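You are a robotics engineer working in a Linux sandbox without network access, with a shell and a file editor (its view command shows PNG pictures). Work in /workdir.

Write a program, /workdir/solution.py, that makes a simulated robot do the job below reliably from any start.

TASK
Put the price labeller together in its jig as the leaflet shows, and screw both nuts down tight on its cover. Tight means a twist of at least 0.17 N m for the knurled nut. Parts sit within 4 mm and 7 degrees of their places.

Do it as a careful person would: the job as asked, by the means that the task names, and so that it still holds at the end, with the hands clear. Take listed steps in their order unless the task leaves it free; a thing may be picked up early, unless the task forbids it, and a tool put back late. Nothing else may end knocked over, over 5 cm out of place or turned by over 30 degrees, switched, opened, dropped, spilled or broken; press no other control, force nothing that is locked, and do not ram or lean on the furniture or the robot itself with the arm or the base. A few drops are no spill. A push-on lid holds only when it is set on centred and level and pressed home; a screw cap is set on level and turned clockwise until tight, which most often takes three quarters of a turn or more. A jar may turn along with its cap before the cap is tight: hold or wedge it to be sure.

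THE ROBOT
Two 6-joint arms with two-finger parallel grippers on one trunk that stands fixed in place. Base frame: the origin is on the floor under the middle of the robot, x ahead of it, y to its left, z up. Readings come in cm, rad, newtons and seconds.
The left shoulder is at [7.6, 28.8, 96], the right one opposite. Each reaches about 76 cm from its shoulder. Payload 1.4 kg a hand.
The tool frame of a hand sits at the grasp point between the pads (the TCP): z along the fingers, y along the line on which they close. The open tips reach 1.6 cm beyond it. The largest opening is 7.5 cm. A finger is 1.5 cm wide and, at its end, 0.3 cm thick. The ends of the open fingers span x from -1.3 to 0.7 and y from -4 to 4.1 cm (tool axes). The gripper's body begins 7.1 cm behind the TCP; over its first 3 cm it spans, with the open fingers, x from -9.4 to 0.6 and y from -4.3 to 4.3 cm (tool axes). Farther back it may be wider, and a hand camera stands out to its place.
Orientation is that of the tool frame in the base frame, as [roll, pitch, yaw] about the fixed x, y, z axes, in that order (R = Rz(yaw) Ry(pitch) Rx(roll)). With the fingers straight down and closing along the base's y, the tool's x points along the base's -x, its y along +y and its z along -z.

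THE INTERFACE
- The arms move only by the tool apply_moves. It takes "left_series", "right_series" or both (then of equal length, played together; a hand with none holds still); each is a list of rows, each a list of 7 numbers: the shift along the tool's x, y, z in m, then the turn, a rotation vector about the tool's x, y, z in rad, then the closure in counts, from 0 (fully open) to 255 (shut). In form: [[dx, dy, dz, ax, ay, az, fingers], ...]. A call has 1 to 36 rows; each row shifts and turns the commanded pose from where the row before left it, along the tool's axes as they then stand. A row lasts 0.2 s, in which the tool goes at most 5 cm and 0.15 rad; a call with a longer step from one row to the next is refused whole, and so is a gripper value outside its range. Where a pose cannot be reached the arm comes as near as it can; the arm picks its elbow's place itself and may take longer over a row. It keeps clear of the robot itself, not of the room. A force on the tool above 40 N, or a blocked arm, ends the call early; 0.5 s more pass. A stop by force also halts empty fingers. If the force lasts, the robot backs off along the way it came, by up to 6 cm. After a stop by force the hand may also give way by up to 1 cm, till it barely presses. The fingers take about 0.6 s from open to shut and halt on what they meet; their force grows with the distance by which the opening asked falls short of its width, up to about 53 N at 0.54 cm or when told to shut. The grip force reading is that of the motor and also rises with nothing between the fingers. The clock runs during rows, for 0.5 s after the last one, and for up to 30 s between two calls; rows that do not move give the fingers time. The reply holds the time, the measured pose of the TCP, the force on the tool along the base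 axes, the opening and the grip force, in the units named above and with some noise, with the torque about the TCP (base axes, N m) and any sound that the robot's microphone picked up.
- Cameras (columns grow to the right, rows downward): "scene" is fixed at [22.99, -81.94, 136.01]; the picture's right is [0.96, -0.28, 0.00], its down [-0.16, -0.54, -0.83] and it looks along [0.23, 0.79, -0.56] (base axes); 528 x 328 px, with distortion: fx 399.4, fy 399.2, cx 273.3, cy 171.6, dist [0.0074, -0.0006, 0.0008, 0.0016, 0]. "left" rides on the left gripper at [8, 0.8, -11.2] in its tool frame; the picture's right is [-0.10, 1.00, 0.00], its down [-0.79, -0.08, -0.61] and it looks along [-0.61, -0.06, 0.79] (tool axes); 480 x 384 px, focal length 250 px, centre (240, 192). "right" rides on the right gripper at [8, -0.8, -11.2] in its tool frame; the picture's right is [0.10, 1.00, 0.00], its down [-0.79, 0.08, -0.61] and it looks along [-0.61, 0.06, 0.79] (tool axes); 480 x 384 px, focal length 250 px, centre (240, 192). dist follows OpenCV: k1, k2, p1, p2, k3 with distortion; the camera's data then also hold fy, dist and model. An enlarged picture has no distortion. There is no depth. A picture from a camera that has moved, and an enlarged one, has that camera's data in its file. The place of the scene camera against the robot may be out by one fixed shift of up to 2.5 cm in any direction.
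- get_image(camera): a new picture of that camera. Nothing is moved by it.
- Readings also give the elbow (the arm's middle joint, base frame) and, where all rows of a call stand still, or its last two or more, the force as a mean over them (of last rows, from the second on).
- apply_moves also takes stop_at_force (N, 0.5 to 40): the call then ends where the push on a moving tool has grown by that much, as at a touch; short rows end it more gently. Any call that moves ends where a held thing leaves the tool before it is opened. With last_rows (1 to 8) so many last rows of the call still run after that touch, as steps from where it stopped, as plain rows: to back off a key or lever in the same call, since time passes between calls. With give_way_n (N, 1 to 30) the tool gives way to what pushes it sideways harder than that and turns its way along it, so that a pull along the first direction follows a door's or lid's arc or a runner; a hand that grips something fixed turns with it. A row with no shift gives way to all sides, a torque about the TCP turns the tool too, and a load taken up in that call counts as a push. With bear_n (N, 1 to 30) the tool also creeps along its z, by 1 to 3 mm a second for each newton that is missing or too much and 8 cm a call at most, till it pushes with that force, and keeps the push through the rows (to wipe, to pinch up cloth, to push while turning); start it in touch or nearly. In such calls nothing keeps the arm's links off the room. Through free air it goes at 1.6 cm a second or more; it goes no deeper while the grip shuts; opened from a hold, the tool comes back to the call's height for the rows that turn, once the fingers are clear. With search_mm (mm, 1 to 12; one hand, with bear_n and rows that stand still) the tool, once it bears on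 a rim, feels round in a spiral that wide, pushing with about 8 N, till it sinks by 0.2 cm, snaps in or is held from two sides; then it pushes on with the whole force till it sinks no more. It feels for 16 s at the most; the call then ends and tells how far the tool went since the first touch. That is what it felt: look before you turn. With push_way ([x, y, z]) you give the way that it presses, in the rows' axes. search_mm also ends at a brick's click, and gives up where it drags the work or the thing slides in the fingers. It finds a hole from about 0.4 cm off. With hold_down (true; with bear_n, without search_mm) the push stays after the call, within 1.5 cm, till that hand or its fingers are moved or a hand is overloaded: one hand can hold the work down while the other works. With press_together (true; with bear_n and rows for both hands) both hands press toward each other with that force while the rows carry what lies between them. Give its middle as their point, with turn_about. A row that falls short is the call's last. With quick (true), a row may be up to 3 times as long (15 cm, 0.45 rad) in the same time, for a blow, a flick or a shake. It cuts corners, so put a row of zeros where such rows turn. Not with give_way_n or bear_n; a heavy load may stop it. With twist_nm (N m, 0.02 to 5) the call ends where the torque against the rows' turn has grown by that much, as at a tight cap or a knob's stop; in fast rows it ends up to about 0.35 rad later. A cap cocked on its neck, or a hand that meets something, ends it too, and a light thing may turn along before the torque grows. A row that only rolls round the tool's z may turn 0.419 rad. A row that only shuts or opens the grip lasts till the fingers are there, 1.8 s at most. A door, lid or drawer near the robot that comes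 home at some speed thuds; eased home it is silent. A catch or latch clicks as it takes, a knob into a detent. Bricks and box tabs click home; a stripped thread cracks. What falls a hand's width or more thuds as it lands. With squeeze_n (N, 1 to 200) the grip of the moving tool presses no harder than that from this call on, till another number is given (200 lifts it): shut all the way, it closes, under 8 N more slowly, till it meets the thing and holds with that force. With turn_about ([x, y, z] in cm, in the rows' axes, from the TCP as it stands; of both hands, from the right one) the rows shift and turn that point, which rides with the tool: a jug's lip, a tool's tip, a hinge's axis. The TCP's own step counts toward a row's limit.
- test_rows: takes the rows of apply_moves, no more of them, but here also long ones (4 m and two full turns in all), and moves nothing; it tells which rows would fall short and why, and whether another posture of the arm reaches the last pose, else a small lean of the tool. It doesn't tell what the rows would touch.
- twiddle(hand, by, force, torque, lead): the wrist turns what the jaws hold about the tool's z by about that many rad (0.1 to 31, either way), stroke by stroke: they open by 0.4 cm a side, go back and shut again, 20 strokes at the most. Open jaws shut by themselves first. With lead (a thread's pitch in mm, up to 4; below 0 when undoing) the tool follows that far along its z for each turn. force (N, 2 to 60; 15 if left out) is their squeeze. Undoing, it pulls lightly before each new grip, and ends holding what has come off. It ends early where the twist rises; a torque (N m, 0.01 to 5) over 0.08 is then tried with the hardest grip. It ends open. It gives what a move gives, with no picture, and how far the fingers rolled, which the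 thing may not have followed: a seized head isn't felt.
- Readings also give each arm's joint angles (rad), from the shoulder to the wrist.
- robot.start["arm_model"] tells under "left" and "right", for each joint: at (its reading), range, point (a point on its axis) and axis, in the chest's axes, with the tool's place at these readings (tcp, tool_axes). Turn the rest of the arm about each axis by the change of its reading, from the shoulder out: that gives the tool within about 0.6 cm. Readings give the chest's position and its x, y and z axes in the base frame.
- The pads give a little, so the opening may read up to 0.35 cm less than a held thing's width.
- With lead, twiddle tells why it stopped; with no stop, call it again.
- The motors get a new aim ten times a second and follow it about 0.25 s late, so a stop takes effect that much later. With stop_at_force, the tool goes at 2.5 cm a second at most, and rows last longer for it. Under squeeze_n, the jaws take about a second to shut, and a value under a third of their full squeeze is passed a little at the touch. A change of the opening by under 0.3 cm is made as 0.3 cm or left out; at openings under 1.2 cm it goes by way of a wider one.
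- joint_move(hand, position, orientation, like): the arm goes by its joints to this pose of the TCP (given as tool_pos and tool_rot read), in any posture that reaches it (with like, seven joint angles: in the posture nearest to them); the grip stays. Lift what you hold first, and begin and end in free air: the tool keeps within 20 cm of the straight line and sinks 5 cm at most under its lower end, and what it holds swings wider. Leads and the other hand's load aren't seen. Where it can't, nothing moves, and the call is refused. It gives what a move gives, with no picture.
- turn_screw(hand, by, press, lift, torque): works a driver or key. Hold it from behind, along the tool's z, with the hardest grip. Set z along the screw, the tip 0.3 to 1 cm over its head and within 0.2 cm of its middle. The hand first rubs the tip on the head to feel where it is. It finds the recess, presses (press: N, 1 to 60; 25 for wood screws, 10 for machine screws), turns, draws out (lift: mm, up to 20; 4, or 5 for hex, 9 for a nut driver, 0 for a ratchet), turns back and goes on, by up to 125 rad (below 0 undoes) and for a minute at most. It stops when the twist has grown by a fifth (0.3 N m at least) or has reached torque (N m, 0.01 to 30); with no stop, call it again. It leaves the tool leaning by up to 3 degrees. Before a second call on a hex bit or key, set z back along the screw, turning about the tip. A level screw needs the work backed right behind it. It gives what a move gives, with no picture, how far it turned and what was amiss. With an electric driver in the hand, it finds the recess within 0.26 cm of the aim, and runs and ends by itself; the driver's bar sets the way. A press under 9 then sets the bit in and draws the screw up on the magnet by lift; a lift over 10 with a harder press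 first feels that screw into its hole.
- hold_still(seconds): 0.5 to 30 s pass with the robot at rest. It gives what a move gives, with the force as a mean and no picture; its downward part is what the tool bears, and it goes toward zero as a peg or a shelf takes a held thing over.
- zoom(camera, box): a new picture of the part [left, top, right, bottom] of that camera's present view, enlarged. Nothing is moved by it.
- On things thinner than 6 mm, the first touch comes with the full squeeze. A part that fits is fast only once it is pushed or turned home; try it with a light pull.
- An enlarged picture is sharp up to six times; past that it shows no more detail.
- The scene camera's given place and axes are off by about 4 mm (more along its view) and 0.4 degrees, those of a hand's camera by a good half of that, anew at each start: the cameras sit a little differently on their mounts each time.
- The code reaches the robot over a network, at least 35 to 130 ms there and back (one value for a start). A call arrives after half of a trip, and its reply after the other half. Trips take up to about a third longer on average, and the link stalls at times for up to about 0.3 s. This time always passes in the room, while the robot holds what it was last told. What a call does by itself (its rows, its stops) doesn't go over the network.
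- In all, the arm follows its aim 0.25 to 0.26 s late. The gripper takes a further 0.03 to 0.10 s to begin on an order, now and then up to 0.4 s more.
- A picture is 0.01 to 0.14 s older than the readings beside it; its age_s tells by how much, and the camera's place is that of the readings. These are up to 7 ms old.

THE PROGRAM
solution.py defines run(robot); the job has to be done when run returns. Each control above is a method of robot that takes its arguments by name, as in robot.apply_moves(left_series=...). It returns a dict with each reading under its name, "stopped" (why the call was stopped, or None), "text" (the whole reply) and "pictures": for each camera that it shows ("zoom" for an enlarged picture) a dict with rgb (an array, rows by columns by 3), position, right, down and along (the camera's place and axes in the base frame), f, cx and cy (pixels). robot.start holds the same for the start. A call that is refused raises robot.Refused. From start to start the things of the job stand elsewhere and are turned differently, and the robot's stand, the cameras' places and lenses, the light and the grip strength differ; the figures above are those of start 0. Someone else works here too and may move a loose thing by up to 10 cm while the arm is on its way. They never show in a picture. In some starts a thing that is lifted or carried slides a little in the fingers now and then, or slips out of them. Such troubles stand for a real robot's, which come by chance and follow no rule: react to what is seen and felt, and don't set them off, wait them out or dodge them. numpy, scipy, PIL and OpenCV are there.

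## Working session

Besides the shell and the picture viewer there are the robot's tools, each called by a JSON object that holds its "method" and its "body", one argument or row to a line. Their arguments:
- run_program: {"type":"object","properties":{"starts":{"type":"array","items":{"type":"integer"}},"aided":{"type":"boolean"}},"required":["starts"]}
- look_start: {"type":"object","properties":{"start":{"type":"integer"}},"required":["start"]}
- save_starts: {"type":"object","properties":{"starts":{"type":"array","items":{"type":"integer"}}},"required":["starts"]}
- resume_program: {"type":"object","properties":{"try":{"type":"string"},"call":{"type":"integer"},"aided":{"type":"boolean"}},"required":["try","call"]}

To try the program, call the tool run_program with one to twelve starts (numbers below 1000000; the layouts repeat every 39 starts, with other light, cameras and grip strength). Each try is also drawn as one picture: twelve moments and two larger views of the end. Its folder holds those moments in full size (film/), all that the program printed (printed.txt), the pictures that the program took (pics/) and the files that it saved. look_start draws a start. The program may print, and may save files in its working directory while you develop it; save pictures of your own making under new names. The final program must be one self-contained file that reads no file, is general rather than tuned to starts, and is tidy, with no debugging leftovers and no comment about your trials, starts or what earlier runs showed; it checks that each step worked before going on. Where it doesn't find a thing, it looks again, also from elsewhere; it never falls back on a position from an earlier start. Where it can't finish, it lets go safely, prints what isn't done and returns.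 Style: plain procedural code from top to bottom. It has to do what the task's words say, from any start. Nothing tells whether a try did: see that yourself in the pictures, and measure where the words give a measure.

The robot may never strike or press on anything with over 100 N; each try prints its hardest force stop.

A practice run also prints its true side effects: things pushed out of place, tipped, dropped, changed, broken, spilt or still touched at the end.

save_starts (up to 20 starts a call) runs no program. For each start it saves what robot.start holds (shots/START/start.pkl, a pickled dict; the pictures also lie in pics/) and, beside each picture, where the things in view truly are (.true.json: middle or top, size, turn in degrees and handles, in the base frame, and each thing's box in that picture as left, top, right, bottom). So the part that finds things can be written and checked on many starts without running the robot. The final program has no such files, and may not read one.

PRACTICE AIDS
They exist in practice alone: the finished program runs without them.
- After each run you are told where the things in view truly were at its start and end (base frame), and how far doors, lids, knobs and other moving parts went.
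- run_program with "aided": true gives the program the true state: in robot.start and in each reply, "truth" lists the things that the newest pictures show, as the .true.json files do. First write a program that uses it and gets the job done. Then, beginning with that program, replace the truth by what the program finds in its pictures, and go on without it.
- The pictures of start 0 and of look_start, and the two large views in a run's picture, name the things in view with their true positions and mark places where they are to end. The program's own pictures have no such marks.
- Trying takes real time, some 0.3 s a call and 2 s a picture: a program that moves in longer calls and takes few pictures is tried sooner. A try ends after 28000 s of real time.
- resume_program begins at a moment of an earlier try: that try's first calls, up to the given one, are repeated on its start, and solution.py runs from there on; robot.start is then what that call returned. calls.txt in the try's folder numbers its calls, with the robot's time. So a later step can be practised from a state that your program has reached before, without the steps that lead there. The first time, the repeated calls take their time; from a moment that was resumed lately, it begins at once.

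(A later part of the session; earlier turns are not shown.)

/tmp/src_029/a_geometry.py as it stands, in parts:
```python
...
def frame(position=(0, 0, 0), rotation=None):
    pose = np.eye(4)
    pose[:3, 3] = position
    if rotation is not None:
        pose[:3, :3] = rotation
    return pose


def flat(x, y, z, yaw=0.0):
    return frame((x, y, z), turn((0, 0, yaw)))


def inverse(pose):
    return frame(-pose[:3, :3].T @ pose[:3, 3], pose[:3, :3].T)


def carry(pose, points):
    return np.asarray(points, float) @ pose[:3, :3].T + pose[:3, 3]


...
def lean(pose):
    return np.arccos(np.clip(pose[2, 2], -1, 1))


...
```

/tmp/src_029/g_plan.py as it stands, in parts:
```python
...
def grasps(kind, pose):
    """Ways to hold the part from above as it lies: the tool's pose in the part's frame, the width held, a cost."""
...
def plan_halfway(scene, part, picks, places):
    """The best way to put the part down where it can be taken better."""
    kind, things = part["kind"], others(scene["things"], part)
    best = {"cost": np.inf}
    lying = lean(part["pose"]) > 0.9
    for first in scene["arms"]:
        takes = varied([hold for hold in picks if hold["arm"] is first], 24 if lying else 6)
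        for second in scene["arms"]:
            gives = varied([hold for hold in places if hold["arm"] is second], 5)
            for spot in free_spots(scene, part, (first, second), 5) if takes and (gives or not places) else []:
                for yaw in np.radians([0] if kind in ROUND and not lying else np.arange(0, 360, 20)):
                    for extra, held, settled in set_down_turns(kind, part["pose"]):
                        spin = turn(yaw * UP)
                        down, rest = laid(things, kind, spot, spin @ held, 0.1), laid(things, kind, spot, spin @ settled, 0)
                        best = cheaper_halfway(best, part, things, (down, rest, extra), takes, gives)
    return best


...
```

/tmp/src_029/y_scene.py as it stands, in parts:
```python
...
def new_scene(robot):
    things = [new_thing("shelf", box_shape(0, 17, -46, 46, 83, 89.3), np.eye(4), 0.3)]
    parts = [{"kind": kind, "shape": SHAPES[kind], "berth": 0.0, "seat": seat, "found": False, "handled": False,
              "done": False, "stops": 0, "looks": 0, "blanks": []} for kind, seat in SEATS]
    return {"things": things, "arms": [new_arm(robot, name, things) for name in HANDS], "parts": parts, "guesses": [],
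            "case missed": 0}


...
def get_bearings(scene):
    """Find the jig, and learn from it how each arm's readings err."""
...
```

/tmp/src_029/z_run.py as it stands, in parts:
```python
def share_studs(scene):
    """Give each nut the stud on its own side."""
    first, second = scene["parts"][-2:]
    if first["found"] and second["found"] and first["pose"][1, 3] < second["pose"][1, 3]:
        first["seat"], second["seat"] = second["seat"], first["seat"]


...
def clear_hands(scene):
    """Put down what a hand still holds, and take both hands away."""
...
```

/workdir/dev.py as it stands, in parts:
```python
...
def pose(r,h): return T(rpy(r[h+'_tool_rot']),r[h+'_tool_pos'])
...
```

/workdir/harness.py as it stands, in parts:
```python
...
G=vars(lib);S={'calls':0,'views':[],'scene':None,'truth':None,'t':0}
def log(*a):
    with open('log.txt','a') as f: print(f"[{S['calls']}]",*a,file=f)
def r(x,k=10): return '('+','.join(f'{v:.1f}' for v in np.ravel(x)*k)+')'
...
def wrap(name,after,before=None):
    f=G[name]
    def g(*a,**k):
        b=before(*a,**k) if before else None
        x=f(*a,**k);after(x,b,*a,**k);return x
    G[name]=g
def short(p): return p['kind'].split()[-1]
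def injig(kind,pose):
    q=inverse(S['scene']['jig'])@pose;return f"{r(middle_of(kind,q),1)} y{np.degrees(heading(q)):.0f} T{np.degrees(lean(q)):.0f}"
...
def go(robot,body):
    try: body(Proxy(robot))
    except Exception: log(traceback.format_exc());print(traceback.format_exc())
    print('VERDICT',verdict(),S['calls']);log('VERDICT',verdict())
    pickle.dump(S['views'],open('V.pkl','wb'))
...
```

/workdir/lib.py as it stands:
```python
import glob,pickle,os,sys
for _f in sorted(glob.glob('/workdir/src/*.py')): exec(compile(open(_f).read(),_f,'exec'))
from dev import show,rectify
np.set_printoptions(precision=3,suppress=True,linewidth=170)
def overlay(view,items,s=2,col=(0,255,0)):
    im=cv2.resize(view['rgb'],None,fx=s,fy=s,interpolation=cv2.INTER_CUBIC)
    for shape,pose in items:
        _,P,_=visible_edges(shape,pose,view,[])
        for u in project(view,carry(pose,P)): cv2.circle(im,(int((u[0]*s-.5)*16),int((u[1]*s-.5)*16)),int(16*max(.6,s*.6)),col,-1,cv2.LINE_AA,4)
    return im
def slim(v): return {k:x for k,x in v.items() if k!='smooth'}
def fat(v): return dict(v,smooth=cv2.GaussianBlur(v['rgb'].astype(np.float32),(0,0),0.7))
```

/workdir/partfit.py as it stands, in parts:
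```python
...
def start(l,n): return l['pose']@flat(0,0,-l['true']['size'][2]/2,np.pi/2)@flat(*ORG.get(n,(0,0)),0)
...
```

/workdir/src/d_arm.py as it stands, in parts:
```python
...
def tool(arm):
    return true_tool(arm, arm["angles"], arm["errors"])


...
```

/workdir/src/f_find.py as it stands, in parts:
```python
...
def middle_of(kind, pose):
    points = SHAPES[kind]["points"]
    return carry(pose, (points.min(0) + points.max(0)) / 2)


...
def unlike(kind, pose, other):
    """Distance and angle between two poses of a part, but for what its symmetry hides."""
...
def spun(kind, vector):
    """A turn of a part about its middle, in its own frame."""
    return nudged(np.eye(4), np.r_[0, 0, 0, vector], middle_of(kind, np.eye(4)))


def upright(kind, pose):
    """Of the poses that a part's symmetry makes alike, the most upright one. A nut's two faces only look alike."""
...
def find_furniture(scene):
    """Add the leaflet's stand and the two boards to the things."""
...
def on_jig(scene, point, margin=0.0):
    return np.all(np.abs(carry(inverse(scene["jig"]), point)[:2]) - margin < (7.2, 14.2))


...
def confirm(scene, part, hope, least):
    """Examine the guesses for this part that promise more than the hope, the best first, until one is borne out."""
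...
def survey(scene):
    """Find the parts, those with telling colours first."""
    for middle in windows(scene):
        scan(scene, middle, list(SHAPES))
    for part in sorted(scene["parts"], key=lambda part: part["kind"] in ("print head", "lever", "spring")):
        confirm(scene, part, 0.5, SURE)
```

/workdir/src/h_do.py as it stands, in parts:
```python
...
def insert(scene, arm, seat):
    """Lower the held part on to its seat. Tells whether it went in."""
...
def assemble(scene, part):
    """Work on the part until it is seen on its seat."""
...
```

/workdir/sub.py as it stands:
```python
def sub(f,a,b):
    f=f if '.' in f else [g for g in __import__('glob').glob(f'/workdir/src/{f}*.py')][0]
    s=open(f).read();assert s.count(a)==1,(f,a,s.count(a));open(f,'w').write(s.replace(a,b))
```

```bash
cd /workdir && cat src/c_fit.py src/e_jig.py
```

```text
# ---------------------------------------------------------------- fitting a shape to pictures

def project(view, points):
    seen = carry(inverse(view["pose"]), points)
    return seen[..., :2] / np.maximum(seen[..., 2:], 1e-3) * view["f"] + view["centre"]


def sample(image, pixels):
    pixels = (pixels - 0.5).astype(np.float32)
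    return cv2.remap(image, pixels[..., 0], pixels[..., 1], cv2.INTER_LINEAR, borderMode=cv2.BORDER_REPLICATE)


def in_picture(view, pixels, border=0):
    height, width = view["rgb"].shape[:2]
    return np.all((pixels > border) & (pixels < (width - border, height - border)), axis=-1)


def rod_outline(radius, half, height, eye):
    """The contour of a rod that lies along y."""
    away, towards = np.hypot(eye[0], eye[2] - height), np.arctan2(eye[2] - height, eye[0])
    graze = np.arccos(min(1.0, radius / away))
    marks = [(towards + side * graze, y, 0) for side in (-1, 1) for y in np.linspace(0.2 - half, half - 0.2, 18)]
    for end in (-half, half):
        facing = (eye[1] - end) * end > 0
        marks += [(towards + facing * np.pi + angle, end, 1) for angle in np.linspace(-1.1, 1.1, 14)]
    angle, y, across = np.transpose(marks)
    return (np.c_[radius * np.cos(angle), y, height + radius * np.sin(angle)],
            np.c_[-across * np.sin(angle), 1 - across, across * np.cos(angle)])


def outline(shape, eye):
    """The shape's edges and the contours of its round parts, in its own frame."""
    if "rod" in shape:
        return rod_outline(*shape["rod"], eye)
    points, tangents = [shape["points"]], [shape["tangents"]]
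    for x, y, radius, low, high in shape["barrels"]:
        away = np.hypot(eye[0] - x, eye[1] - y)
        bearing = np.arctan2(eye[1] - y, eye[0] - x)
        for side in (-1, 1):
            angle = bearing + side * np.arccos(min(1.0, radius / away))
            z = np.linspace(low, high, 10)[1:-1]
            points.append(np.c_[0 * z + x + radius * np.cos(angle), 0 * z + y + radius * np.sin(angle), z])
            tangents.append(np.tile(UP, (len(z), 1)))
    return np.vstack(points), np.vstack(tangents)


def visible_edges(shape, pose, view, blockers):
    eye = view["pose"][:3, 3]
    own_eye = carry(inverse(pose), eye)
    points, tangents = outline(shape, own_eye)
    world = carry(pose, points)
    keep = np.flatnonzero(in_picture(view, project(view, world), 4) & ((world - eye) @ view["pose"][:3, 2] > 2))
    keep = keep[~hidden(points[keep], own_eye, [] if "rod" in shape else shape["solids"])]
    keep = keep[~hidden(world[keep], eye, view["blockers"] + list(blockers), grow=0.08)]
    return keep, points[keep], tangents[keep]


def edge_strength(view, pixels, normals, reach):
    """How strong an edge is at each offset along each normal, from 0 to 1."""
    offsets = np.arange(-reach - 1, reach + 2)
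    across = pixels[:, None] + offsets[None, :, None] * normals[:, None]
    along = np.c_[-normals[:, 1], normals[:, 0]][:, None]
    colours = sum(sample(view["smooth"], across + k * along) for k in (-2, -1, 0, 1, 2)) / 5
    change = np.linalg.norm(colours[:, 2:] - colours[:, :-2], axis=2)
    return change / (change + 0.12 * colours[:, 1:-1].max(2) + 6)


def edge_terms(view, pose, points, tangents, pivot):
    """Pixels and normals of edge points, and how a step of the pose moves them along these normals."""
    world = carry(pose, points)
    pixels = project(view, world)
    along = unit(project(view, world + 0.01 * tangents @ pose[:3, :3].T) - pixels)
    normals = np.c_[-along[:, 1], along[:, 0]]
    seen = carry(inverse(view["pose"]), world)
    slope = np.c_[normals, -np.sum(normals * seen[:, :2], 1) / seen[:, 2]] * view["f"] / seen[:, 2:]
    slope = slope @ view["pose"][:3, :3].T
    return pixels, normals, np.c_[slope, np.cross(world - pivot, slope)]


def nearest_edges(strength, width):
    """Offset and strength of the likeliest edge on each profile."""
    reach = strength.shape[1] // 2
    offsets = np.arange(-reach, reach + 1)
    peaks = np.zeros_like(strength)
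    inner = strength[:, 1:-1]
    peaks[:, 1:-1] = inner * (inner >= strength[:, :-2]) * (inner > strength[:, 2:]) * (inner > 0.17)
    best = np.clip(np.argmax(peaks * np.exp(-0.5 * (offsets / width) ** 2), 1), 1, 2 * reach - 1)
    rows = np.arange(len(best))
    before, at, after = (s / (1 - s) for s in (strength[rows, best + k] for k in (-1, 0, 1)))
    return offsets[best] + 0.5 * (before - after) / np.minimum(before - 2 * at + after, -1e-6), peaks[rows, best]


def coarse_step(terms, information, reach):
    """The step of the pose that lays most edge points on edges, by an annealed random search."""
    random = np.random.default_rng(0)
    mean, spread = np.zeros(6), np.linalg.inv(information)
    for blur in (0.3, 0.2, 0.14, 0.1, 0.07, 0.05):
        steps = mean + random.standard_normal((500, 6)) @ np.linalg.cholesky(spread).T
        score = np.zeros(len(steps))
        for strength, slope in terms:
            half = strength.shape[1] // 2
            soft = ndimage.maximum_filter1d(strength, 1 + 2 * int(0.5 * blur * half * min(1, 0.8 / reach)), axis=1)
            soft = ndimage.gaussian_filter1d(soft, max(0.5, 0.4 * blur * half * min(1, 0.8 / reach)), axis=1)
            soft[:, [0, -1]] = np.median(soft)
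            index = np.clip(np.rint(slope @ steps.T).astype(int) + half, 0, 2 * half)
            score += np.take_along_axis(soft, index, 1).sum(0)
        best = steps[np.argsort(-score)[:30]]
        mean, spread = best.mean(0), 1.3 * np.cov(best.T) + 0.03 * spread
    return best[0]


def fit_shape(shape, pose, views, spread, reach=0.5, pivot=None, blockers=(), axes=np.eye(3)):
    """Move the shape onto the edges in the views.

    The spread is the uncertainty of the given pose: three shifts and three turns about the pivot, along the
    given axes. Gives the pose, the share of its visible edges that the views bear out, and their number.
    """
    start = pose
    pivot = pose[:3, 3] if pivot is None else pivot
    both = np.kron(np.eye(2), axes)
    information = both @ np.diag(1 / np.square(spread)) @ both.T
    widths = [width for width in (reach, reach / 2.5) if width > 0.2] + [0.15, 0.1, 0.05, 0.03]
    for width in widths:
        if width >= 0.1:
            edges = [(view, *visible_edges(shape, pose, view, blockers)[1:]) for view in views]
            edges = [entry for entry in edges if len(entry[1]) > 3]
            if not edges:
                return pose, 0.0, 0
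        terms, slopes, offsets, strengths, scales = [], [], [], [], []
        for view, points, tangents in edges:
            pixels, normals, slope = edge_terms(view, pose, points, tangents, pivot)
            per_cm = np.median(np.linalg.norm(slope[:, :3], axis=1))
            soft = max(max(width, shape["rough"]) * per_cm, 1.2)
            strength = edge_strength(view, pixels, normals, int(soft if width > 0.2 else 2 * soft) + 2)
            offset, peak = nearest_edges(strength, soft)
            terms.append((strength, slope))
            slopes.append(slope)
            offsets.append(offset)
            strengths.append(peak)
            scales.append(np.full(len(offset), max(0.4 * soft, 0.6)))
        if width > 0.2:
            pose = nudged(pose, coarse_step(terms, information * (reach / width) ** 2, width), pivot)
            continue
        slope, offset, peak, scale = (np.concatenate(part) for part in (slopes, offsets, strengths, scales))
        moved = np.r_[carry(pose @ inverse(start), pivot) - pivot, difference(pose, start)[3:]]
        step = np.zeros(6)
        for _ in range(5):
            weight = peak / (1 + ((offset - slope @ step) / scale) ** 2) ** 2 / (2 * scale) ** 2
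            step = np.linalg.solve((slope.T * weight) @ slope + information,
                                   (slope.T * weight) @ offset - information @ moved)
        pose = nudged(pose, step, pivot)
    return pose, np.mean((np.abs(offset - slope @ step) < 2 * scale) & (peak > 0.25)), len(offset)


# ---------------------------------------------------------------- finding the jig, and learning the arms' errors from it

def top_view(view, corner, size, height, per_cm):
    """The picture as seen from above on a level plane (rows along x), and which of it the camera sees."""
    x, y = np.meshgrid(*(start + (np.arange(int(span * per_cm)) + 0.5) / per_cm for start, span in zip(corner, size)),
                       indexing="ij")
    points = np.dstack([x, y, 0 * x + height])
    pixels = project(view, points)
    return sample(view["smooth"], pixels), in_picture(view, pixels, 1) & (sample(view["free"], pixels) > 0.99)


def is_orange(rgb):
    red, green, blue = np.moveaxis(rgb, -1, 0)
    return (red > 50) & (green < 0.68 * red) & (blue < 0.5 * red)


def filled(corners, pose, half, per_cm):
    """A square mask, half cm each way, of an outline at a pose."""
    mask = np.zeros((2 * int(half * per_cm) + 1,) * 2, np.float32)
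    points = (corners @ pose[:2, :2].T + pose[:2, 3]) * per_cm + int(half * per_cm)
    return cv2.fillPoly(mask, [np.rint(points[:, ::-1] * 16).astype(np.int32)], 1, shift=4)


def guess_jig(view):
    """Where the picture shows the case's orange outline on a dark plate."""
    corner, per_cm = np.array([10.0, -55.0]), 2
    rgb, seen = top_view(view, corner, (90, 110), TABLE + 2, per_cm)
    orange = (is_orange(rgb) & seen).astype(np.float32)
    dark = ((rgb.max(2) < 0.7 * np.median(rgb.max(2)[seen])) & seen).astype(np.float32) * (1 - orange)
    best = (0, None)
    for yaw in np.radians(np.arange(-180, 180, 8)):
        case = filled(OUTLINE, flat(0, 0, 0, yaw), 16, per_cm)
        plate = filled(rectangle(-7, 7, -14, 14), flat(0, 0, 0, yaw), 16, per_cm) - case
        match = (cv2.filter2D(orange, -1, case / case.sum()) * cv2.filter2D(dark, -1, plate / plate.sum()))
        at = np.unravel_index(match.argmax(), match.shape)
        best = max(best, (match[at], flat(*(corner + (np.array(at) + 0.5) / per_cm), TABLE, yaw)), key=lambda b: b[0])
    return best[1] if best[0] > 0.15 else None


def pose_facing(arm, target, yaw, pitch, distance, ahead=0.28):
    """The tool pose that has the target at this distance from the camera, in the free part of the picture."""
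    rotation = hand_turn(yaw, pitch)
    seen = arm["mount"][:3, 3] * (1, 0, 1) + distance * np.array([-np.sin(ahead), 0, np.cos(ahead)])
    return frame(target - rotation @ seen, rotation)


def bearing(arm, point):
    return np.arctan2(point[1] - arm["base"][1], point[0] - arm["base"][0])


def viewpoint(arm, target, distance, aside=0.0, pitch=0.0):
    """The reachable pose that comes nearest to facing the target in this way."""
    options = [(abs(more) + 0.6 * abs(less * aside) + abs(np.log(farther)), more, less, farther)
               for more in 0.07 * np.arange(-7, 14) for less in (0, 0.25, 0.5, 0.75, 1, -0.4, -0.8)
               for farther in (1, 1.15, 1.35, 0.87) if pitch + more > -0.3]
    for _, more, less, farther in sorted(options):
        pose = pose_facing(arm, target, bearing(arm, target) + aside * (1 - less), pitch + more, distance * farther)
        if pose[2, 3] > TABLE + 8 and reachable(arm, pose, 0.08) and room_for_hand(arm, pose) > 0.9:
            return pose
    return None


def case_corners(jig):
    return carry(jig, [(x, y, z) for x, y in OUTLINE for z in (1, 5)])


def sight_case(arm, jig, doubt, shape=CASE):
    """Where the case is by this arm's reckoning, from a new picture. Doubt is the camera's error in rad."""
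    view = look(arm, case_corners(jig), 8 + 250 * doubt)
    eye = view["pose"][:3, 3]
    distance = np.linalg.norm(eye - jig[:3, 3])
    for share in (1, 0.4, 2):
        spread = share * doubt * np.repeat([12, 1], 3)
        pose, score, _ = fit_shape(shape, jig, [view], spread, 1.5 * share * doubt * distance, eye)
        pose, score, count = fit_shape(shape, pose, [view], np.repeat([0.4, 0.02], 3), 0.4)
        if score > 0.62 and count > 200:
            arm["sightings"].append((arm["angles"].copy(), inverse(pose) @ view["pose"]))
            return pose
    return None


def park(arm):
    swing(arm, frame(arm["base"] + (19, 13 * arm["side"], 4), hand_turn(0.5 * arm["side"], 0.1)))
    arm["parked"] = True


def find_jig(arm):
    """Look over the table until the case shows."""
    for x, y, aside in ((48, 0, 0.5), (48, -12, 0.0), (48, 12, 0.7), (58, 0, 0.3), (38, 0, 0.3)):
        pose = viewpoint(arm, np.array([x, y * -arm["side"], TABLE]), 40, aside * arm["side"])
        if pose is None or swing(arm, pose):
            continue
        view = look(arm)
        guess = guess_jig(view)
        if guess is not None:
            pose = fit_shape(CASE, guess, [view], [1.5, 1.5, 1.5, 0.06, 0.06, 0.06], 2.0)[0]
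            pose = sight_case(arm, pose, 0.02)
            if pose is not None:
                return flat(*pose[:2, 3], TABLE, heading(pose))
    return None


def learn_errors(arm, jig, anchored):
    """Look at the case from all round. Gives the jig's pose, or None if too few of the looks fitted."""
    jig = calibrate(arm, jig, anchored)
    middle = carry(jig, (0, 0, 2))
    for distance, aside, pitch in ((32, 0.4, 0.1), (30, -0.3, 0), (27, -1.2, 0), (25, -1.7, -0.1), (36, -0.8, 0.5),
                                   (34, 0, 0.8), (34, 0.7, 0.55), (25, 1.5, 0), (24, 0.6, -0.1), (26, 0.1, 0.45)):
        pose = viewpoint(arm, middle, distance, aside * arm["side"], pitch)
        if pose is not None and not swing(arm, pose):
            if sight_case(arm, jig, 0.05 / len(arm["sightings"]) ** 0.8) is not None:
                jig = calibrate(arm, jig, anchored)
    return jig if len(arm["sightings"]) > 5 else None


def sight_fingers(arm):
    """Set the tool's frame on the fingertips as the camera sees them."""
    shape = fingertips_shape(arm["width"])
    view = dict(look(arm, carry(tool(arm), shape["points"])), blockers=[])
    pose, score, _ = fit_shape(shape, tool(arm), [view], [0.12, 0.12, 0.12, 1e-4, 1e-4, 1e-4], 0.3)
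    if score > 0.6:
        arm["pads"] += (inverse(tool(arm)) @ pose)[:3, 3]
```

```bash
cd /workdir && grep -h "DONE" runs/02[89]_start*/log.txt | awk '{print $3,$4}' | tr -d '()' | tr ',' ' ' | awk '{k=$1; if(!(k in mn)){mn[k]=99;mx[k]=-99}; if($4<mn[k])mn[k]=$4; if($4>mx[k])mx[k]=$4; d=sqrt($2*$2+$3*$3); if(d>a[k])a[k]=d} END{for(k in mn) print k,"z",mn[k],mx[k],"aside",a[k]}'; grep -h -B1 "DONE cover" runs/02[89]_start*/log.txt | grep identify | awk '{printf "%s ",$4}'; echo; grep -h "DONE nut" runs/02[89]_start*/log.txt | awk '{print $4}' | tr -d '()' | awk -F, '{printf "%s ",$3}'
```

```text
roll z -0.6 0.6 aside 0.806226
nut z -7.1 0.5 aside 1.56525
wheel z -0.3 0.4 aside 0.921954
roller z -0.6 -0.2 aside 0.9
spring z -3.3 2.0 aside 4.32897
lever z -1.9 -0.3 aside 2.06155
cover z 0.5 1.5 aside 1.61555
head z -0.3 0.4 aside 1.21655
0.81 0.75 0.78 0.76 0.84 0.84 0.84 0.81 0.74 0.82 0.81 0.84 0.80 0.91 
-0.7 -0.5 -0.6 0.1 -0.1 -0.3 -0.7 -1.3 -0.9 -1.2 -1.1 -1.2 -1.5 -0.4 -6.9 -6.9 -7.1 -7.1 -6.9 -1.3 -0.9 -1.4 -0.5 -0.9 -0.8 -0.6 -0.9 -1.0 0.5 -0.4 -0.4 -1.0 -1.1 -1.2 0.3 -0.7 -1.1 
```

```bash
cd /workdir && cat > /tmp/p3.py <<'EOF'
import sys; sys.path.insert(0,'/workdir')
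from sub import sub
sub('f_find','''        return sunk or 0.5 < lean(pose) < 2.6 and middle[2] < TABLE + RIM
''','''        return sunk or 0.5 < lean(pose) < 2.6 and middle[2] < TABLE + RIM
    if part["kind"] == "cover" and np.all(np.array(unlike("cover", pose, scene["jig"] @ part["seat"])) < (2.5, 0.2)):
        return pose[2, 3] < TABLE + RIM - 0.3
''')
sub('f_find','''            if confirm(scene, part, 0.75, least):''','''            if confirm(scene, part, 0.55 if middle is near else 0.75, least):''')
sub('h_do','''    aside, above, angle = {"nut": (0.6, 0.55, 0.25), "spring": (0.7, 0.35, 0.1)}.get(kind, (0.35, 0.3, 0.09))
    return np.linalg.norm(off[:2]) < aside and -1 < off[2] < above and unlike(kind, part["pose"], seat)[1] < angle
''','''    aside, below, above, angle = SEATED.get(kind, (0.35, 0.4, 0.3, 0.09))
    return np.linalg.norm(off[:2]) < aside and -below < off[2] < above and unlike(kind, part["pose"], seat)[1] < angle
''')
sub('h_do','''def sight_part(scene''','''# How far aside, below and above its seat, and how far turned, a part may be seen to lie.
SEATED = {"nut": (0.6, 1.0, 0.55, 0.25), "spring": (0.7, 0.6, 0.35, 0.1)}


def sight_part(scene''')
sub('g_plan','''        if kind in ROUND or kind == "cover":
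            closing = [axes[1]] if standing else [axes[1], -axes[1]]
        for across, spot in itertools.product(closing, spots):
            hold = block @ frame(spot - half[k] * up, np.c_[np.cross(across, up), across, up])
            for tip, cost in (HANDLING[kind]["tips"] if standing else {half[k] - 0.45: 0, half[k] - 0.28: 0.1}).items():
                found +=''','''        if k == 2 and (kind in ROUND or kind == "cover"):
            closing = [axes[1]]
        for across, spot in itertools.product(closing, spots):
            hold = block @ frame(spot - half[k] * up, np.c_[np.cross(across, up), across, up])
            tips = HANDLING[kind]["tips"] if standing else {half[k] - 0.45: 0, half[k] - 0.28: 0.1}
            if not standing and (kind not in ROUND or k == 2 or across[2]):
                tips[2 * half[k] - 0.7] = 1.5
            for tip, cost in tips.items():
                found +=''')
sub('g_plan','''    turns = []
    for axis in axes:''','''    turns = [(2.5, pose[:3, :3], pose[:3, :3])]
    for axis in axes:''')
EOF
python3 /tmp/p3.py
cat >> harness.py <<'EOF'
# ---- dev only: let a carried part fall, to practise the recovery
def arm_drops(kinds,seed,lo=.1,hi=.95):
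    rnd=np.random.default_rng(seed);S['drops']={k:rnd.uniform(lo,hi) for k in kinds}
    f=G['play'];sw=G['swing']
    def swing(arm,goal):
        if arm['load'] is not None and arm['load']['kind'] in S['drops'] and arm['in_step'] and np.linalg.norm(goal[:3,3]-arm['goal'][:3,3])>5: S['drop_now']=S['drops'].pop(arm['load']['kind'])
        return sw(arm,goal)
    def play(arm,path,rest=1,**o):
        share=S.pop('drop_now',None)
        if share is None: return f(arm,path,rest,**o)
        k=max(1,int(share*len(path))-1);f(arm,path[:k],0,**o)
        arm['closure']=int(255*(1-(arm['width']+.6)/7.5));f(arm,path[k:k+2],1);arm['closure']=255;f(arm,[],3)
        log('DROP',short(arm['load']),injig(arm['load']['kind'],tool(arm)@arm['held']))
        arm.update(goal=tool(arm),in_step=False);return 'dev drop'
    G['play']=play;G['swing']=swing
def true_of(part):
    c=S['scene']['jig'];return [(r(carry(inverse(c),t['centre']),1),t['tilt']) for t in S['truth'] or [] if t['name'].split()[-1]==short(part)]
wrap('locate',lambda x,b,scene,part,pose:log('  LOCATED',short(part),x,true_of(part)))
EOF
cat > dev_drop.py <<'EOF'
import sys; sys.path.insert(0,'/workdir')
from harness import *
def body(robot):
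    S['cap']=1900
    arm_drops(list(SHAPES),int(abs(robot.start['left_tool_pos'][0])*1000))
    sc=lib.new_scene(robot);lib.get_bearings(sc);lib.find_furniture(sc);lib.survey(sc);out=[]
    for k,part in enumerate(sc['parts'][:8]):
        if k==7: lib.share_studs(sc)
        c=S['calls'];ok=lib.assemble(sc,part);out.append(f"{short(part)} {'ok' if ok else 'FAIL'} {S['calls']-c}")
        if not ok and part['found'] and on_jig(sc,middle_of(part['kind'],part['pose']),-2): break
    print(', '.join(out));lib.clear_hands(sc)
def run(robot): go(robot,body)
EOF
cp dev_drop.py solution.py; python3 -c "
import lib
from lib import *
for k,p in (('nut',flat(0,0,0)@spun('nut',(0,np.pi/2,0))),('nut',flat(0,0,0)@spun('nut',(np.pi,0,0))),('nut',np.eye(4)),('cover',np.eye(4)),('print head',spun('print head',(np.pi/2,0,0))),('spring',np.eye(4)),('label roll',spun('label roll',(0,np.pi/2,0)))):
    p=upright(k,p);g=grasps(k,p);print(k,len(g),sorted({(round(x['width'],2),x['cost']) for x in g}))
"
```

```text
nut 170 [(np.float64(1.2), 0), (np.float64(1.2), 0.1), (np.float64(1.2), 1.5), (np.float64(2.36), 0), (np.float64(2.36), 0.1)]
nut 51 [(np.float64(2.36), 0), (np.float64(2.36), 0.1), (np.float64(2.36), 1.5)]
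nut 51 [(np.float64(2.36), 0), (np.float64(2.36), 1.2), (np.float64(2.36), 1.8)]
cover 17 [(np.float64(5.0), 0)]
print head 204 [(np.float64(1.54), 0), (np.float64(1.54), 0.1), (np.float64(1.54), 1.5), (np.float64(3.54), 0), (np.float64(3.54), 0.1), (np.float64(3.54), 1.5)]
spring 136 [(np.float64(1.2), 0), (np.float64(1.2), 1.2), (np.float64(4.0), 0), (np.float64(4.0), 1.2)]
label roll 170 [(np.float64(2.18), 0), (np.float64(2.18), 0.1), (np.float64(2.18), 1.5), (np.float64(5.6), 0), (np.float64(5.6), 0.1)]
```

```bash
cd /workdir && sed -i 's/if hold\["arm"\] is first\], 24 if lying else 6)/if hold["arm"] is first], 32 if lying else 6)/' src/g_plan.py && grep -n "32 if lying" src/g_plan.py
```

```text
201:        takes = varied([hold for hold in picks if hold["arm"] is first], 32 if lying else 6)
```

{"method": "run_program", "body": {
  "starts": [1,2,4,8,3,6],
  "aided": true
}}

```text
start 1: the program ran to its end; ended at 1555 s after 850 calls; force stops 0; side effects: none; picture: runs/033_start1/film.png
truly, at the start (base frame, cm): label roll middle [30.2, 34.7, 75.1], turned 155.0 degrees; feed wheel middle [47.7, 39.8, 75.8], turned -62.0 degrees; ink roller middle [74.1, 29.6, 75.0], turned 89.0 degrees; print head middle [52.3, 32.8, 75.9], turned 127.0 degrees; return spring middle [39.8, 21.6, 75.4], turned 0.0 degrees; squeeze lever middle [49.5, 19.2, 75.0], turned -6.0 degrees; labeller cover middle [47.0, -30.3, 76.1], turned -3.0 degrees; knurled nut middle [61.9, -21.9, 75.4], turned -148.0 degrees; knurled nut middle [61.2, -14.5, 74.6], turned 145.0 degrees; cover board middle [47.2, -27.0, 74.8], turned -93.0 degrees; cistern block box middle [61.0, -48.5, 78.1], turned -86.0 degrees; yellow display tray left front ear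 middle [56.1, -63.9, 74.1], turned to 0.0 degrees (shut 90.0, open 0.0); labeller parts board middle [48.5, 31.0, 75.2], turned -90.0 degrees; bleach ticket middle [53.6, 62.2, 77.1], turned -90.0 degrees
truly, at the end (base frame, cm): ink roller middle [48.5, 10.3, 76.7], turned -109.0 degrees; print head middle [52.5, 8.7, 76.8], turned -90.0 degrees; return spring middle [52.5, -4.5, 77.3], turned 90.0 degrees; squeeze lever middle [47.4, -3.7, 76.7], turned -90.0 degrees; labeller cover middle [51.3, 1.1, 78.4], turned -90.0 degrees; knurled nut middle [61.9, -21.9, 75.4], turned -148.0 degrees; knurled nut middle [54.6, 11.6, 79.6], turned 146.0 degrees; labeller parts board middle [48.5, 31.0, 75.2], turned -90.0 degrees; cover board middle [47.2, -27.0, 74.8], turned -93.0 degrees; bleach ticket middle [53.6, 62.2, 77.1], turned -90.0 degrees; cistern block box middle [61.0, -48.5, 78.1], turned -86.0 degrees; toilet cleaner ticket middle [58.4, 62.2, 77.1], turned -90.0 degrees
truly, parts that move: yellow display tray left front ear turns from 90 (shut) to 0 (open) degrees: 0 at the start, 0 to 0 on the way, 0 at the end; yellow display tray left inner wall turns from 90 (shut) to 0 (open) degrees: 0 at the start, 0 to 0 on the way, 0 at the end; yellow display tray left back ear turns from 90 (shut) to 0 (open) degrees: 0 at the start, 0 to 0 on the way, 0 at the end; yellow display tray left wall top turns from 90 (shut) to 0 (open) degrees: 0 at the start, 0 to 0 on the way, 0 at the end; yellow display tray left outer wall turns from 90 (shut) to 0 (open) degrees: 0 at the start, 0 to 0 on the way, 0 at the end; yellow display tray back wall turns from 90 (shut) to 0 (open) degrees: 0 at the start, 0 to 0 on the way, 0 at the end
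head ok 57, roller ok 146, wheel ok 59, lever ok 138, spring ok 82, roll ok 61, cover ok 59, nut ok 69
VERDICT head 1 roller 1 wheel 1 lever 1 spring 1 roll 2 cover 1 nut 108!! nut 18!! 850

start 2: the program ran to its end; ended at 1284 s after 723 calls; force stops 0; side effects: none; picture: runs/033_start2/film.png
truly, at the start (base frame, cm): label roll middle [56.4, 26.5, 75.9], turned -105.0 degrees; feed wheel middle [72.3, 20.9, 75.0], turned 132.0 degrees; ink roller middle [65.7, 28.5, 75.8], turned -102.0 degrees; print head middle [49.4, 18.2, 75.9], turned -1.0 degrees; return spring middle [45.2, -2.3, 74.6], turned 135.0 degrees; squeeze lever middle [39.7, 20.4, 75.8], turned 97.0 degrees; labeller cover middle [48.1, -34.8, 76.1], turned 166.0 degrees; knurled nut middle [63.8, -31.8, 75.4], turned 24.0 degrees; knurled nut middle [42.5, -21.6, 74.6], turned 114.0 degrees; labeller jig middle [56.0, -9.0, 75.2], turned -90.0 degrees; labeller case middle [56.2, -8.9, 77.3], turned -90.0 degrees; bleach ticket middle [58.6, 52.2, 77.1], turned -90.0 degrees; labeller parts board middle [50.3, 21.5, 75.2], turned -94.0 degrees; cover board middle [51.3, -38.2, 74.8], turned -86.0 degrees; bathroom cleaner ticket middle [58.6, 61.8, 77.1], turned -90.0 degrees; toilet cleaner ticket middle [63.4, 52.2, 77.1], turned -90.0 degrees
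truly, at the end (base frame, cm): label roll middle [57.6, -7.2, 76.8], turned -172.0 degrees; feed wheel middle [53.5, -3.6, 76.7], turned 117.0 degrees; ink roller middle [53.4, 0.4, 76.7], turned -127.0 degrees; print head middle [57.5, -1.2, 76.8], turned -90.0 degrees; return spring middle [57.5, -14.4, 77.3], turned -90.0 degrees; squeeze lever middle [52.5, -13.7, 76.7], turned -89.0 degrees; labeller cover middle [56.2, -9.0, 78.4], turned -90.0 degrees; knurled nut middle [63.8, -31.8, 75.4], turned 24.0 degrees; knurled nut middle [59.6, 1.6, 79.6], turned 138.0 degrees; cover board middle [51.3, -38.2, 74.8], turned -86.0 degrees; bleach ticket middle [58.6, 52.2, 77.1], turned -90.0 degrees; labeller parts board middle [50.3, 21.5, 75.2], turned -94.0 degrees; bathroom cleaner ticket middle [58.6, 61.8, 77.1], turned -90.0 degrees; toilet cleaner ticket middle [63.4, 52.2, 77.1], turned -90.0 degrees
truly, parts that move: yellow display tray left inner wall turns from 90 (shut) to 0 (open) degrees: 0 at the start, 0 to 0 on the way, 0 at the end; yellow display tray left wall top turns from 90 (shut) to 0 (open) degrees: 0 at the start, 0 to 0 on the way, 0 at the end; yellow display tray left front ear turns from 90 (shut) to 0 (open) degrees: 0 at the start, 0 to 0 on the way, 0 at the end; yellow display tray left outer wall turns from 90 (shut) to 0 (open) degrees: 0 at the start, 0 to 0 on the way, 0 at the end
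head ok 78, roller ok 58, wheel ok 86, lever ok 83, spring ok 59, roll ok 64, cover ok 63, nut ok 65
VERDICT head 1 roller 1 wheel 1!! lever 0 spring 1 roll 1 cover 1 nut 108!! nut 18!! 723

start 4: the program ran to its end; ended at 2456 s after 1229 calls; force stops 0; side effects: none; picture: runs/033_start4/film.png
truly, at the start (base frame, cm): label roll middle [29.4, 43.2, 75.6], turned 174.0 degrees; feed wheel middle [30.0, 8.9, 75.0], turned -106.0 degrees; ink roller middle [38.5, 23.9, 75.8], turned -39.0 degrees; print head middle [34.8, 28.5, 75.9], turned 119.0 degrees; return spring middle [54.7, 28.4, 74.6], turned -94.0 degrees; squeeze lever middle [45.0, 45.0, 75.0], turned 1.0 degrees; labeller cover middle [35.5, -33.5, 76.1], turned 2.0 degrees; knurled nut middle [26.3, -13.1, 74.6], turned -44.0 degrees; knurled nut middle [43.4, -23.7, 75.4], turned 48.0 degrees; labeller case middle [41.2, 1.1, 77.3], turned -90.0 degrees; labeller jig middle [41.0, 1.0, 75.2], turned -90.0 degrees; labeller parts board middle [37.7, 31.8, 75.2], turned -90.0 degrees; cover board middle [35.4, -30.2, 74.8], turned -88.0 degrees; labeller leaflet middle [67.0, 1.6, 87.3], turned -83.0 degrees; small toilet cleaner bottle middle [56.6, 55.1, 82.9], turned 78.0 degrees
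truly, at the end (base frame, cm): return spring middle [42.6, -4.4, 77.3], turned -90.0 degrees; squeeze lever middle [37.5, -3.8, 76.7], turned -90.0 degrees; labeller cover middle [41.2, 1.1, 78.4], turned -90.0 degrees; knurled nut middle [26.3, -13.1, 74.6], turned -44.0 degrees; knurled nut middle [42.6, -9.2, 79.6], turned 19.0 degrees; labeller parts board middle [37.7, 31.8, 75.2], turned -90.0 degrees; cover board middle [35.4, -30.2, 74.8], turned -88.0 degrees; cistern block box middle [51.0, -48.5, 78.1], turned -86.0 degrees; small toilet cleaner bottle middle [56.6, 55.1, 82.9], turned 78.0 degrees; yellow display tray left front ear middle [46.1, -63.9, 74.1], turned to 0.0 degrees (shut 90.0, open 0.0); ticket board middle [46.0, 67.0, 75.0], turned -90.0 degrees; cistern block box middle [60.0, -48.0, 78.1], turned -96.0 degrees; small floor cleaner bottle middle [56.6, 64.0, 82.9], turned -100.0 degrees; yellow display tray left inner wall middle [55.5, -58.1, 74.1], turned to 0.0 degrees (shut 90.0, open 0.0); small bathroom cleaner bottle middle [64.4, 55.2, 82.9], turned -84.0 degrees; yellow display tray left outer wall middle [55.5, -64.0, 74.1], turned to 0.0 degrees (shut 90.0, open 0.0)
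truly, parts that move: yellow display tray left front ear turns from 90 (shut) to 0 (open) degrees: 0 at the start, 0 to 0 on the way, 0 at the end; yellow display tray left inner wall turns from 90 (shut) to 0 (open) degrees: 0 at the start, 0 to 0 on the way, 0 at the end; yellow display tray left back ear turns from 90 (shut) to 0 (open) degrees: 0 at the start, 0 to 0 on the way, 0 at the end; yellow display tray left wall top turns from 90 (shut) to 0 (open) degrees: 0 at the start, 0 to 0 on the way, 0 at the end; yellow display tray left outer wall turns from 90 (shut) to 0 (open) degrees: 0 at the start, 0 to 0 on the way, 0 at the end
head ok 56, roller ok 58, wheel ok 105, lever ok 506, spring ok 131, roll ok 58, cover ok 91, nut ok 59
VERDICT head 0 roller 1 wheel 1 lever 1 spring 1 roll 1 cover 0 nut 132!! nut 18!! 1229

start 8: the program ran to its end; ended at 2313 s after 1227 calls; force stops 0; side effects: gun wheel on the floor; picture: runs/033_start8/film.png
truly, at the start (base frame, cm): label roll middle [55.0, 32.9, 75.7], turned 91.0 degrees; feed wheel middle [45.2, 30.8, 75.8], turned -132.0 degrees; ink roller middle [37.8, 16.9, 75.8], turned 64.0 degrees; print head middle [41.9, 23.2, 75.9], turned -112.0 degrees; return spring middle [62.7, 24.5, 74.6], turned 120.0 degrees; squeeze lever middle [30.7, -1.2, 75.0], turned -114.0 degrees; labeller cover middle [42.4, -41.5, 76.1], turned 2.0 degrees; knurled nut middle [35.0, -50.4, 74.6], turned -50.0 degrees; knurled nut middle [32.0, -12.9, 74.6], turned 10.0 degrees; labeller case middle [46.2, -8.9, 77.3], turned -90.0 degrees; labeller jig middle [46.0, -9.0, 75.2], turned -90.0 degrees; labeller parts board middle [42.8, 21.4, 75.2], turned -89.0 degrees; cover board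 middle [42.3, -38.2, 74.8], turned -88.0 degrees; labeller leaflet middle [73.4, -8.0, 87.3], turned -88.0 degrees
truly, at the end (base frame, cm): label roll middle [47.7, -7.4, 76.8], turned 37.0 degrees; print head middle [47.5, -1.4, 76.8], turned -90.0 degrees; return spring middle [47.6, -14.6, 77.3], turned 90.0 degrees; squeeze lever middle [42.5, -13.8, 76.7], turned -90.0 degrees; labeller cover middle [46.3, -8.9, 78.4], turned -90.0 degrees; knurled nut middle [35.0, -50.4, 74.6], turned -50.0 degrees; knurled nut middle [49.6, 1.6, 79.6], turned 40.0 degrees; cover board middle [42.3, -38.2, 74.8], turned -88.0 degrees; bleach ticket middle [48.6, 52.2, 77.1], turned -90.0 degrees; toilet cleaner ticket middle [53.4, 52.2, 77.1], turned -90.0 degrees; labeller parts board middle [42.8, 21.4, 75.2], turned -89.0 degrees; ticket board middle [51.0, 57.0, 75.0], turned -90.0 degrees; floor cleaner ticket middle [53.4, 61.8, 77.1], turned -90.0 degrees; cistern block box middle [56.0, -58.5, 78.1], turned -86.0 degrees; small toilet cleaner bottle middle [61.6, 45.1, 82.9], turned 78.0 degrees; small floor cleaner bottle middle [61.6, 54.0, 82.9], turned -100.0 degrees
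truly, parts that move: yellow display tray left inner wall turns from 90 (shut) to 0 (open) degrees: 0 at the start, 0 to 0 on the way, 0 at the end; yellow display tray left wall top turns from 90 (shut) to 0 (open) degrees: 0 at the start, 0 to 0 on the way, 0 at the end; yellow display tray left outer wall turns from 90 (shut) to 0 (open) degrees: 0 at the start, 0 to 0 on the way, 0 at the end; yellow display tray left back ear turns from 90 (shut) to 0 (open) degrees: 0 at the start, 0 to 0 on the way, 0 at the end; yellow display tray left front ear turns from 90 (shut) to 0 (open) degrees: 0 at the start, 0 to 0 on the way, 0 at the end
head ok 59, roller ok 78, wheel FAIL 561, lever ok 96, spring ok 60, roll ok 59, cover ok 58, nut ok 89
VERDICT head 1 roller 1 wheel 925!! lever 0 spring 1 roll 1 cover 1 nut 132!! nut 18!! 1227

start 3: the program ran to its end; ended at 3654 s after 1901 calls; force stops 0; side effects: none; picture: runs/033_start3/film.png
truly, at the start (base frame, cm): label roll middle [38.6, 16.1, 75.9], turned 85.0 degrees; feed wheel middle [69.0, 29.5, 75.0], turned -59.0 degrees; ink roller middle [43.9, 19.3, 75.8], turned 87.0 degrees; print head middle [50.8, 22.9, 75.9], turned -167.0 degrees; return spring middle [35.4, 28.8, 75.4], turned 59.0 degrees; squeeze lever middle [29.3, 30.8, 75.0], turned 100.0 degrees; labeller cover middle [47.7, -36.7, 76.1], turned 180.0 degrees; knurled nut middle [49.5, -20.7, 74.6], turned 2.0 degrees; knurled nut middle [41.3, -23.8, 75.2], turned -64.0 degrees; labeller parts board middle [48.5, 26.0, 75.2], turned -90.0 degrees; labeller jig middle [51.0, -4.0, 75.2], turned -90.0 degrees; labeller case middle [51.2, -3.9, 77.3], turned -90.0 degrees; cover board middle [47.6, -34.5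, 74.8], turned -93.0 degrees
truly, at the end (base frame, cm): label roll middle [52.6, -2.3, 76.8], turned 64.0 degrees; feed wheel middle [48.4, 1.3, 76.7], turned -55.0 degrees; ink roller middle [48.4, 5.4, 76.7], turned 93.0 degrees; print head middle [52.7, 13.3, 75.2], turned -121.0 degrees; return spring middle [52.6, -9.4, 77.3], turned -90.0 degrees; squeeze lever middle [47.5, -8.8, 76.7], turned -89.0 degrees; labeller cover middle [56.6, -15.5, 77.5], turned -119.0 degrees; knurled nut middle [55.4, -15.6, 78.7], turned 31.0 degrees; knurled nut middle [41.3, -23.8, 75.2], turned -64.0 degrees; cover board middle [47.6, -34.5, 74.8], turned -93.0 degrees; labeller leaflet middle [78.7, -7.8, 87.3], turned -93.0 degrees; cistern block box middle [61.0, -53.5, 78.1], turned -86.0 degrees; cistern block box middle [70.0, -53.0, 78.1], turned -96.0 degrees; labeller jig middle [51.0, -4.0, 75.2], turned -90.0 degrees; labeller case middle [51.2, -3.9, 77.3], turned -90.0 degrees; labeller parts board middle [48.5, 26.0, 75.2], turned -90.0 degrees
truly, parts that move: yellow display tray left inner wall turns from 90 (shut) to 0 (open) degrees: 0 at the start, 0 to 0 on the way, 0 at the end; yellow display tray left outer wall turns from 90 (shut) to 0 (open) degrees: 0 at the start, 0 to 0 on the way, 0 at the end; yellow display tray left back ear turns from 90 (shut) to 0 (open) degrees: 0 at the start, 0 to 0 on the way, 0 at the end; yellow display tray left wall top turns from 90 (shut) to 0 (open) degrees: 0 at the start, 0 to 0 on the way, 0 at the end; yellow display tray left front ear turns from 90 (shut) to 0 (open) degrees: 0 at the start, 0 to 0 on the way, 0 at the end
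Traceback (most recent call last):
  File "/workdir/harness.py", line 103, in go
    try: body(Proxy(robot))
         ~~~~^^^^^^^^^^^^^^
  File "solution.py", line 9, in body
    c=S['calls'];ok=lib.assemble(sc,part);out.append(f"{short(part)} {'ok' if ok else 'FAIL'} {S['calls']-c}")
                    ~~~~~~~~~~~~^^^^^^^^^
  File "/workdir/harness.py", line 40, in g
    x=f(*a,**k);after(x,b,*a,**k);return x
  File "/workdir/src/h_do.py", line 311, in assemble
    locate(scene, part, part["pose"])
    ~~~~~~^^^^^^^^^^^^^^^^^^^^^^^^^^^
  File "/workdir/harness.py", line 40, in g
    x=f(*a,**k);after(x,b,*a,**k);return x
  File "/workdir/src/h_do.py", line 265, in locate
    return found or search(scene, part, middle_of(part["kind"], pose))
                    ~~~~~~^^^^^^^^^^^^^^^^^^^^^^^^^^^^^^^^^^^^^^^^^^^^
  File "/workdir/harness.py", line 40, in g
    x=f(*a,**k);after(x,b,*a,**k);return x
  File "/workdir/src/f_find.py", line 514, in search
    scan(scene, middle, [part["kind"]], aside)
    ~~~~^^^^^^^^^^^^^^^^^^^^^^^^^^^^^^^^^^^^^^
  File "/workdir/src/f_find.py", line 407, in scan
    view = look(arm, around(middle, 22 if large else 11))
  File "/workdir/harness.py", line 40, in g
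    x=f(*a,**k);after(x,b,*a,**k);return x
  File "/workdir/src/d_arm.py", line 302, in look
    picture = arm["robot"].zoom(camera=arm["name"], box=box)["pictures"]["zoom"]
              ~~~~~~~~~~~~~~~~~^^^^^^^^^^^^^^^^^^^^^^^^^^^^^
  File "/workdir/harness.py", line 29, in call
    if S['calls']>S.get('cap',1100): raise RuntimeError('call cap')
                                     ^^^^^^^^^^^^^^^^^^^^^^^^^^^^^^
RuntimeError: call cap

VERDICT head 96!! roller 1 wheel 1 lever 1 spring 1 roll 1 cover 128!! nut 9!! nut 114!! 1901

start 6: the program ran to its end; ended at 3406 s after 1811 calls; force stops 0; side effects: none; picture: runs/033_start6/film.png
truly, at the start (base frame, cm): label roll middle [55.1, 18.7, 75.6], turned 27.0 degrees; feed wheel middle [25.3, 3.7, 75.0], turned -134.0 degrees; ink roller middle [52.3, -13.0, 75.0], turned 75.0 degrees; print head middle [41.8, 19.6, 75.9], turned 32.0 degrees; return spring middle [56.5, 30.4, 74.6], turned 64.0 degrees; squeeze lever middle [28.5, 31.5, 75.7], turned -85.0 degrees; labeller cover middle [37.9, -41.6, 76.1], turned 4.0 degrees; knurled nut middle [51.0, -29.1, 75.4], turned 86.0 degrees; knurled nut middle [28.1, -19.5, 74.6], turned 174.0 degrees; labeller parts board middle [38.5, 21.0, 75.2], turned -90.0 degrees; labeller case middle [41.2, -8.9, 77.3], turned -90.0 degrees; labeller jig middle [41.0, -9.0, 75.2], turned -90.0 degrees; cover board middle [37.8, -38.3, 74.8], turned -86.0 degrees; labeller leaflet middle [67.2, -8.2, 87.3], turned -90.0 degrees; small toilet cleaner bottle middle [56.6, 45.1, 82.9], turned 78.0 degrees
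truly, at the end (base frame, cm): label roll middle [42.6, -7.2, 76.8], turned 33.0 degrees; ink roller middle [30.3, -8.7, 74.7], turned -67.0 degrees; print head middle [45.2, 20.9, 75.8], turned -21.0 degrees; return spring middle [57.3, 13.4, 74.6], turned 12.0 degrees; squeeze lever middle [37.4, -13.7, 76.7], turned -90.0 degrees; labeller cover middle [41.1, -8.9, 78.4], turned -90.0 degrees; knurled nut middle [51.0, -29.1, 75.4], turned 86.0 degrees; knurled nut middle [44.6, 1.6, 79.6], turned -174.0 degrees; cover board middle [37.8, -38.3, 74.8], turned -86.0 degrees; labeller parts board middle [38.5, 21.0, 75.2], turned -90.0 degrees; cistern block box middle [51.0, -58.5, 78.1], turned -86.0 degrees; small bathroom cleaner bottle middle [64.4, 45.2, 82.9], turned -84.0 degrees; cistern block box middle [60.0, -58.0, 78.1], turned -96.0 degrees; small floor cleaner bottle middle [64.4, 54.0, 82.9], turned -78.0 degrees
truly, parts that move: yellow display tray left inner wall turns from 90 (shut) to 0 (open) degrees: 0 at the start, 0 to 0 on the way, 0 at the end; yellow display tray left wall top turns from 90 (shut) to 0 (open) degrees: 0 at the start, 0 to 0 on the way, 0 at the end; yellow display tray left outer wall turns from 90 (shut) to 0 (open) degrees: 0 at the start, 0 to 0 on the way, 0 at the end; yellow display tray left back ear turns from 90 (shut) to 0 (open) degrees: 0 at the start, 0 to 0 on the way, 0 at the end; yellow display tray left front ear turns from 90 (shut) to 0 (open) degrees: 0 at the start, 0 to 0 on the way, 0 at the end
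head FAIL 548, roller FAIL 601, wheel ok 64, lever ok 109, spring FAIL 55, roll ok 145, cover ok 60, nut ok 62
VERDICT head 223!! roller 123!! wheel 1!! lever 1 spring 316!! roll 1!! cover 1 nut 108!! nut 18!! 1811
```

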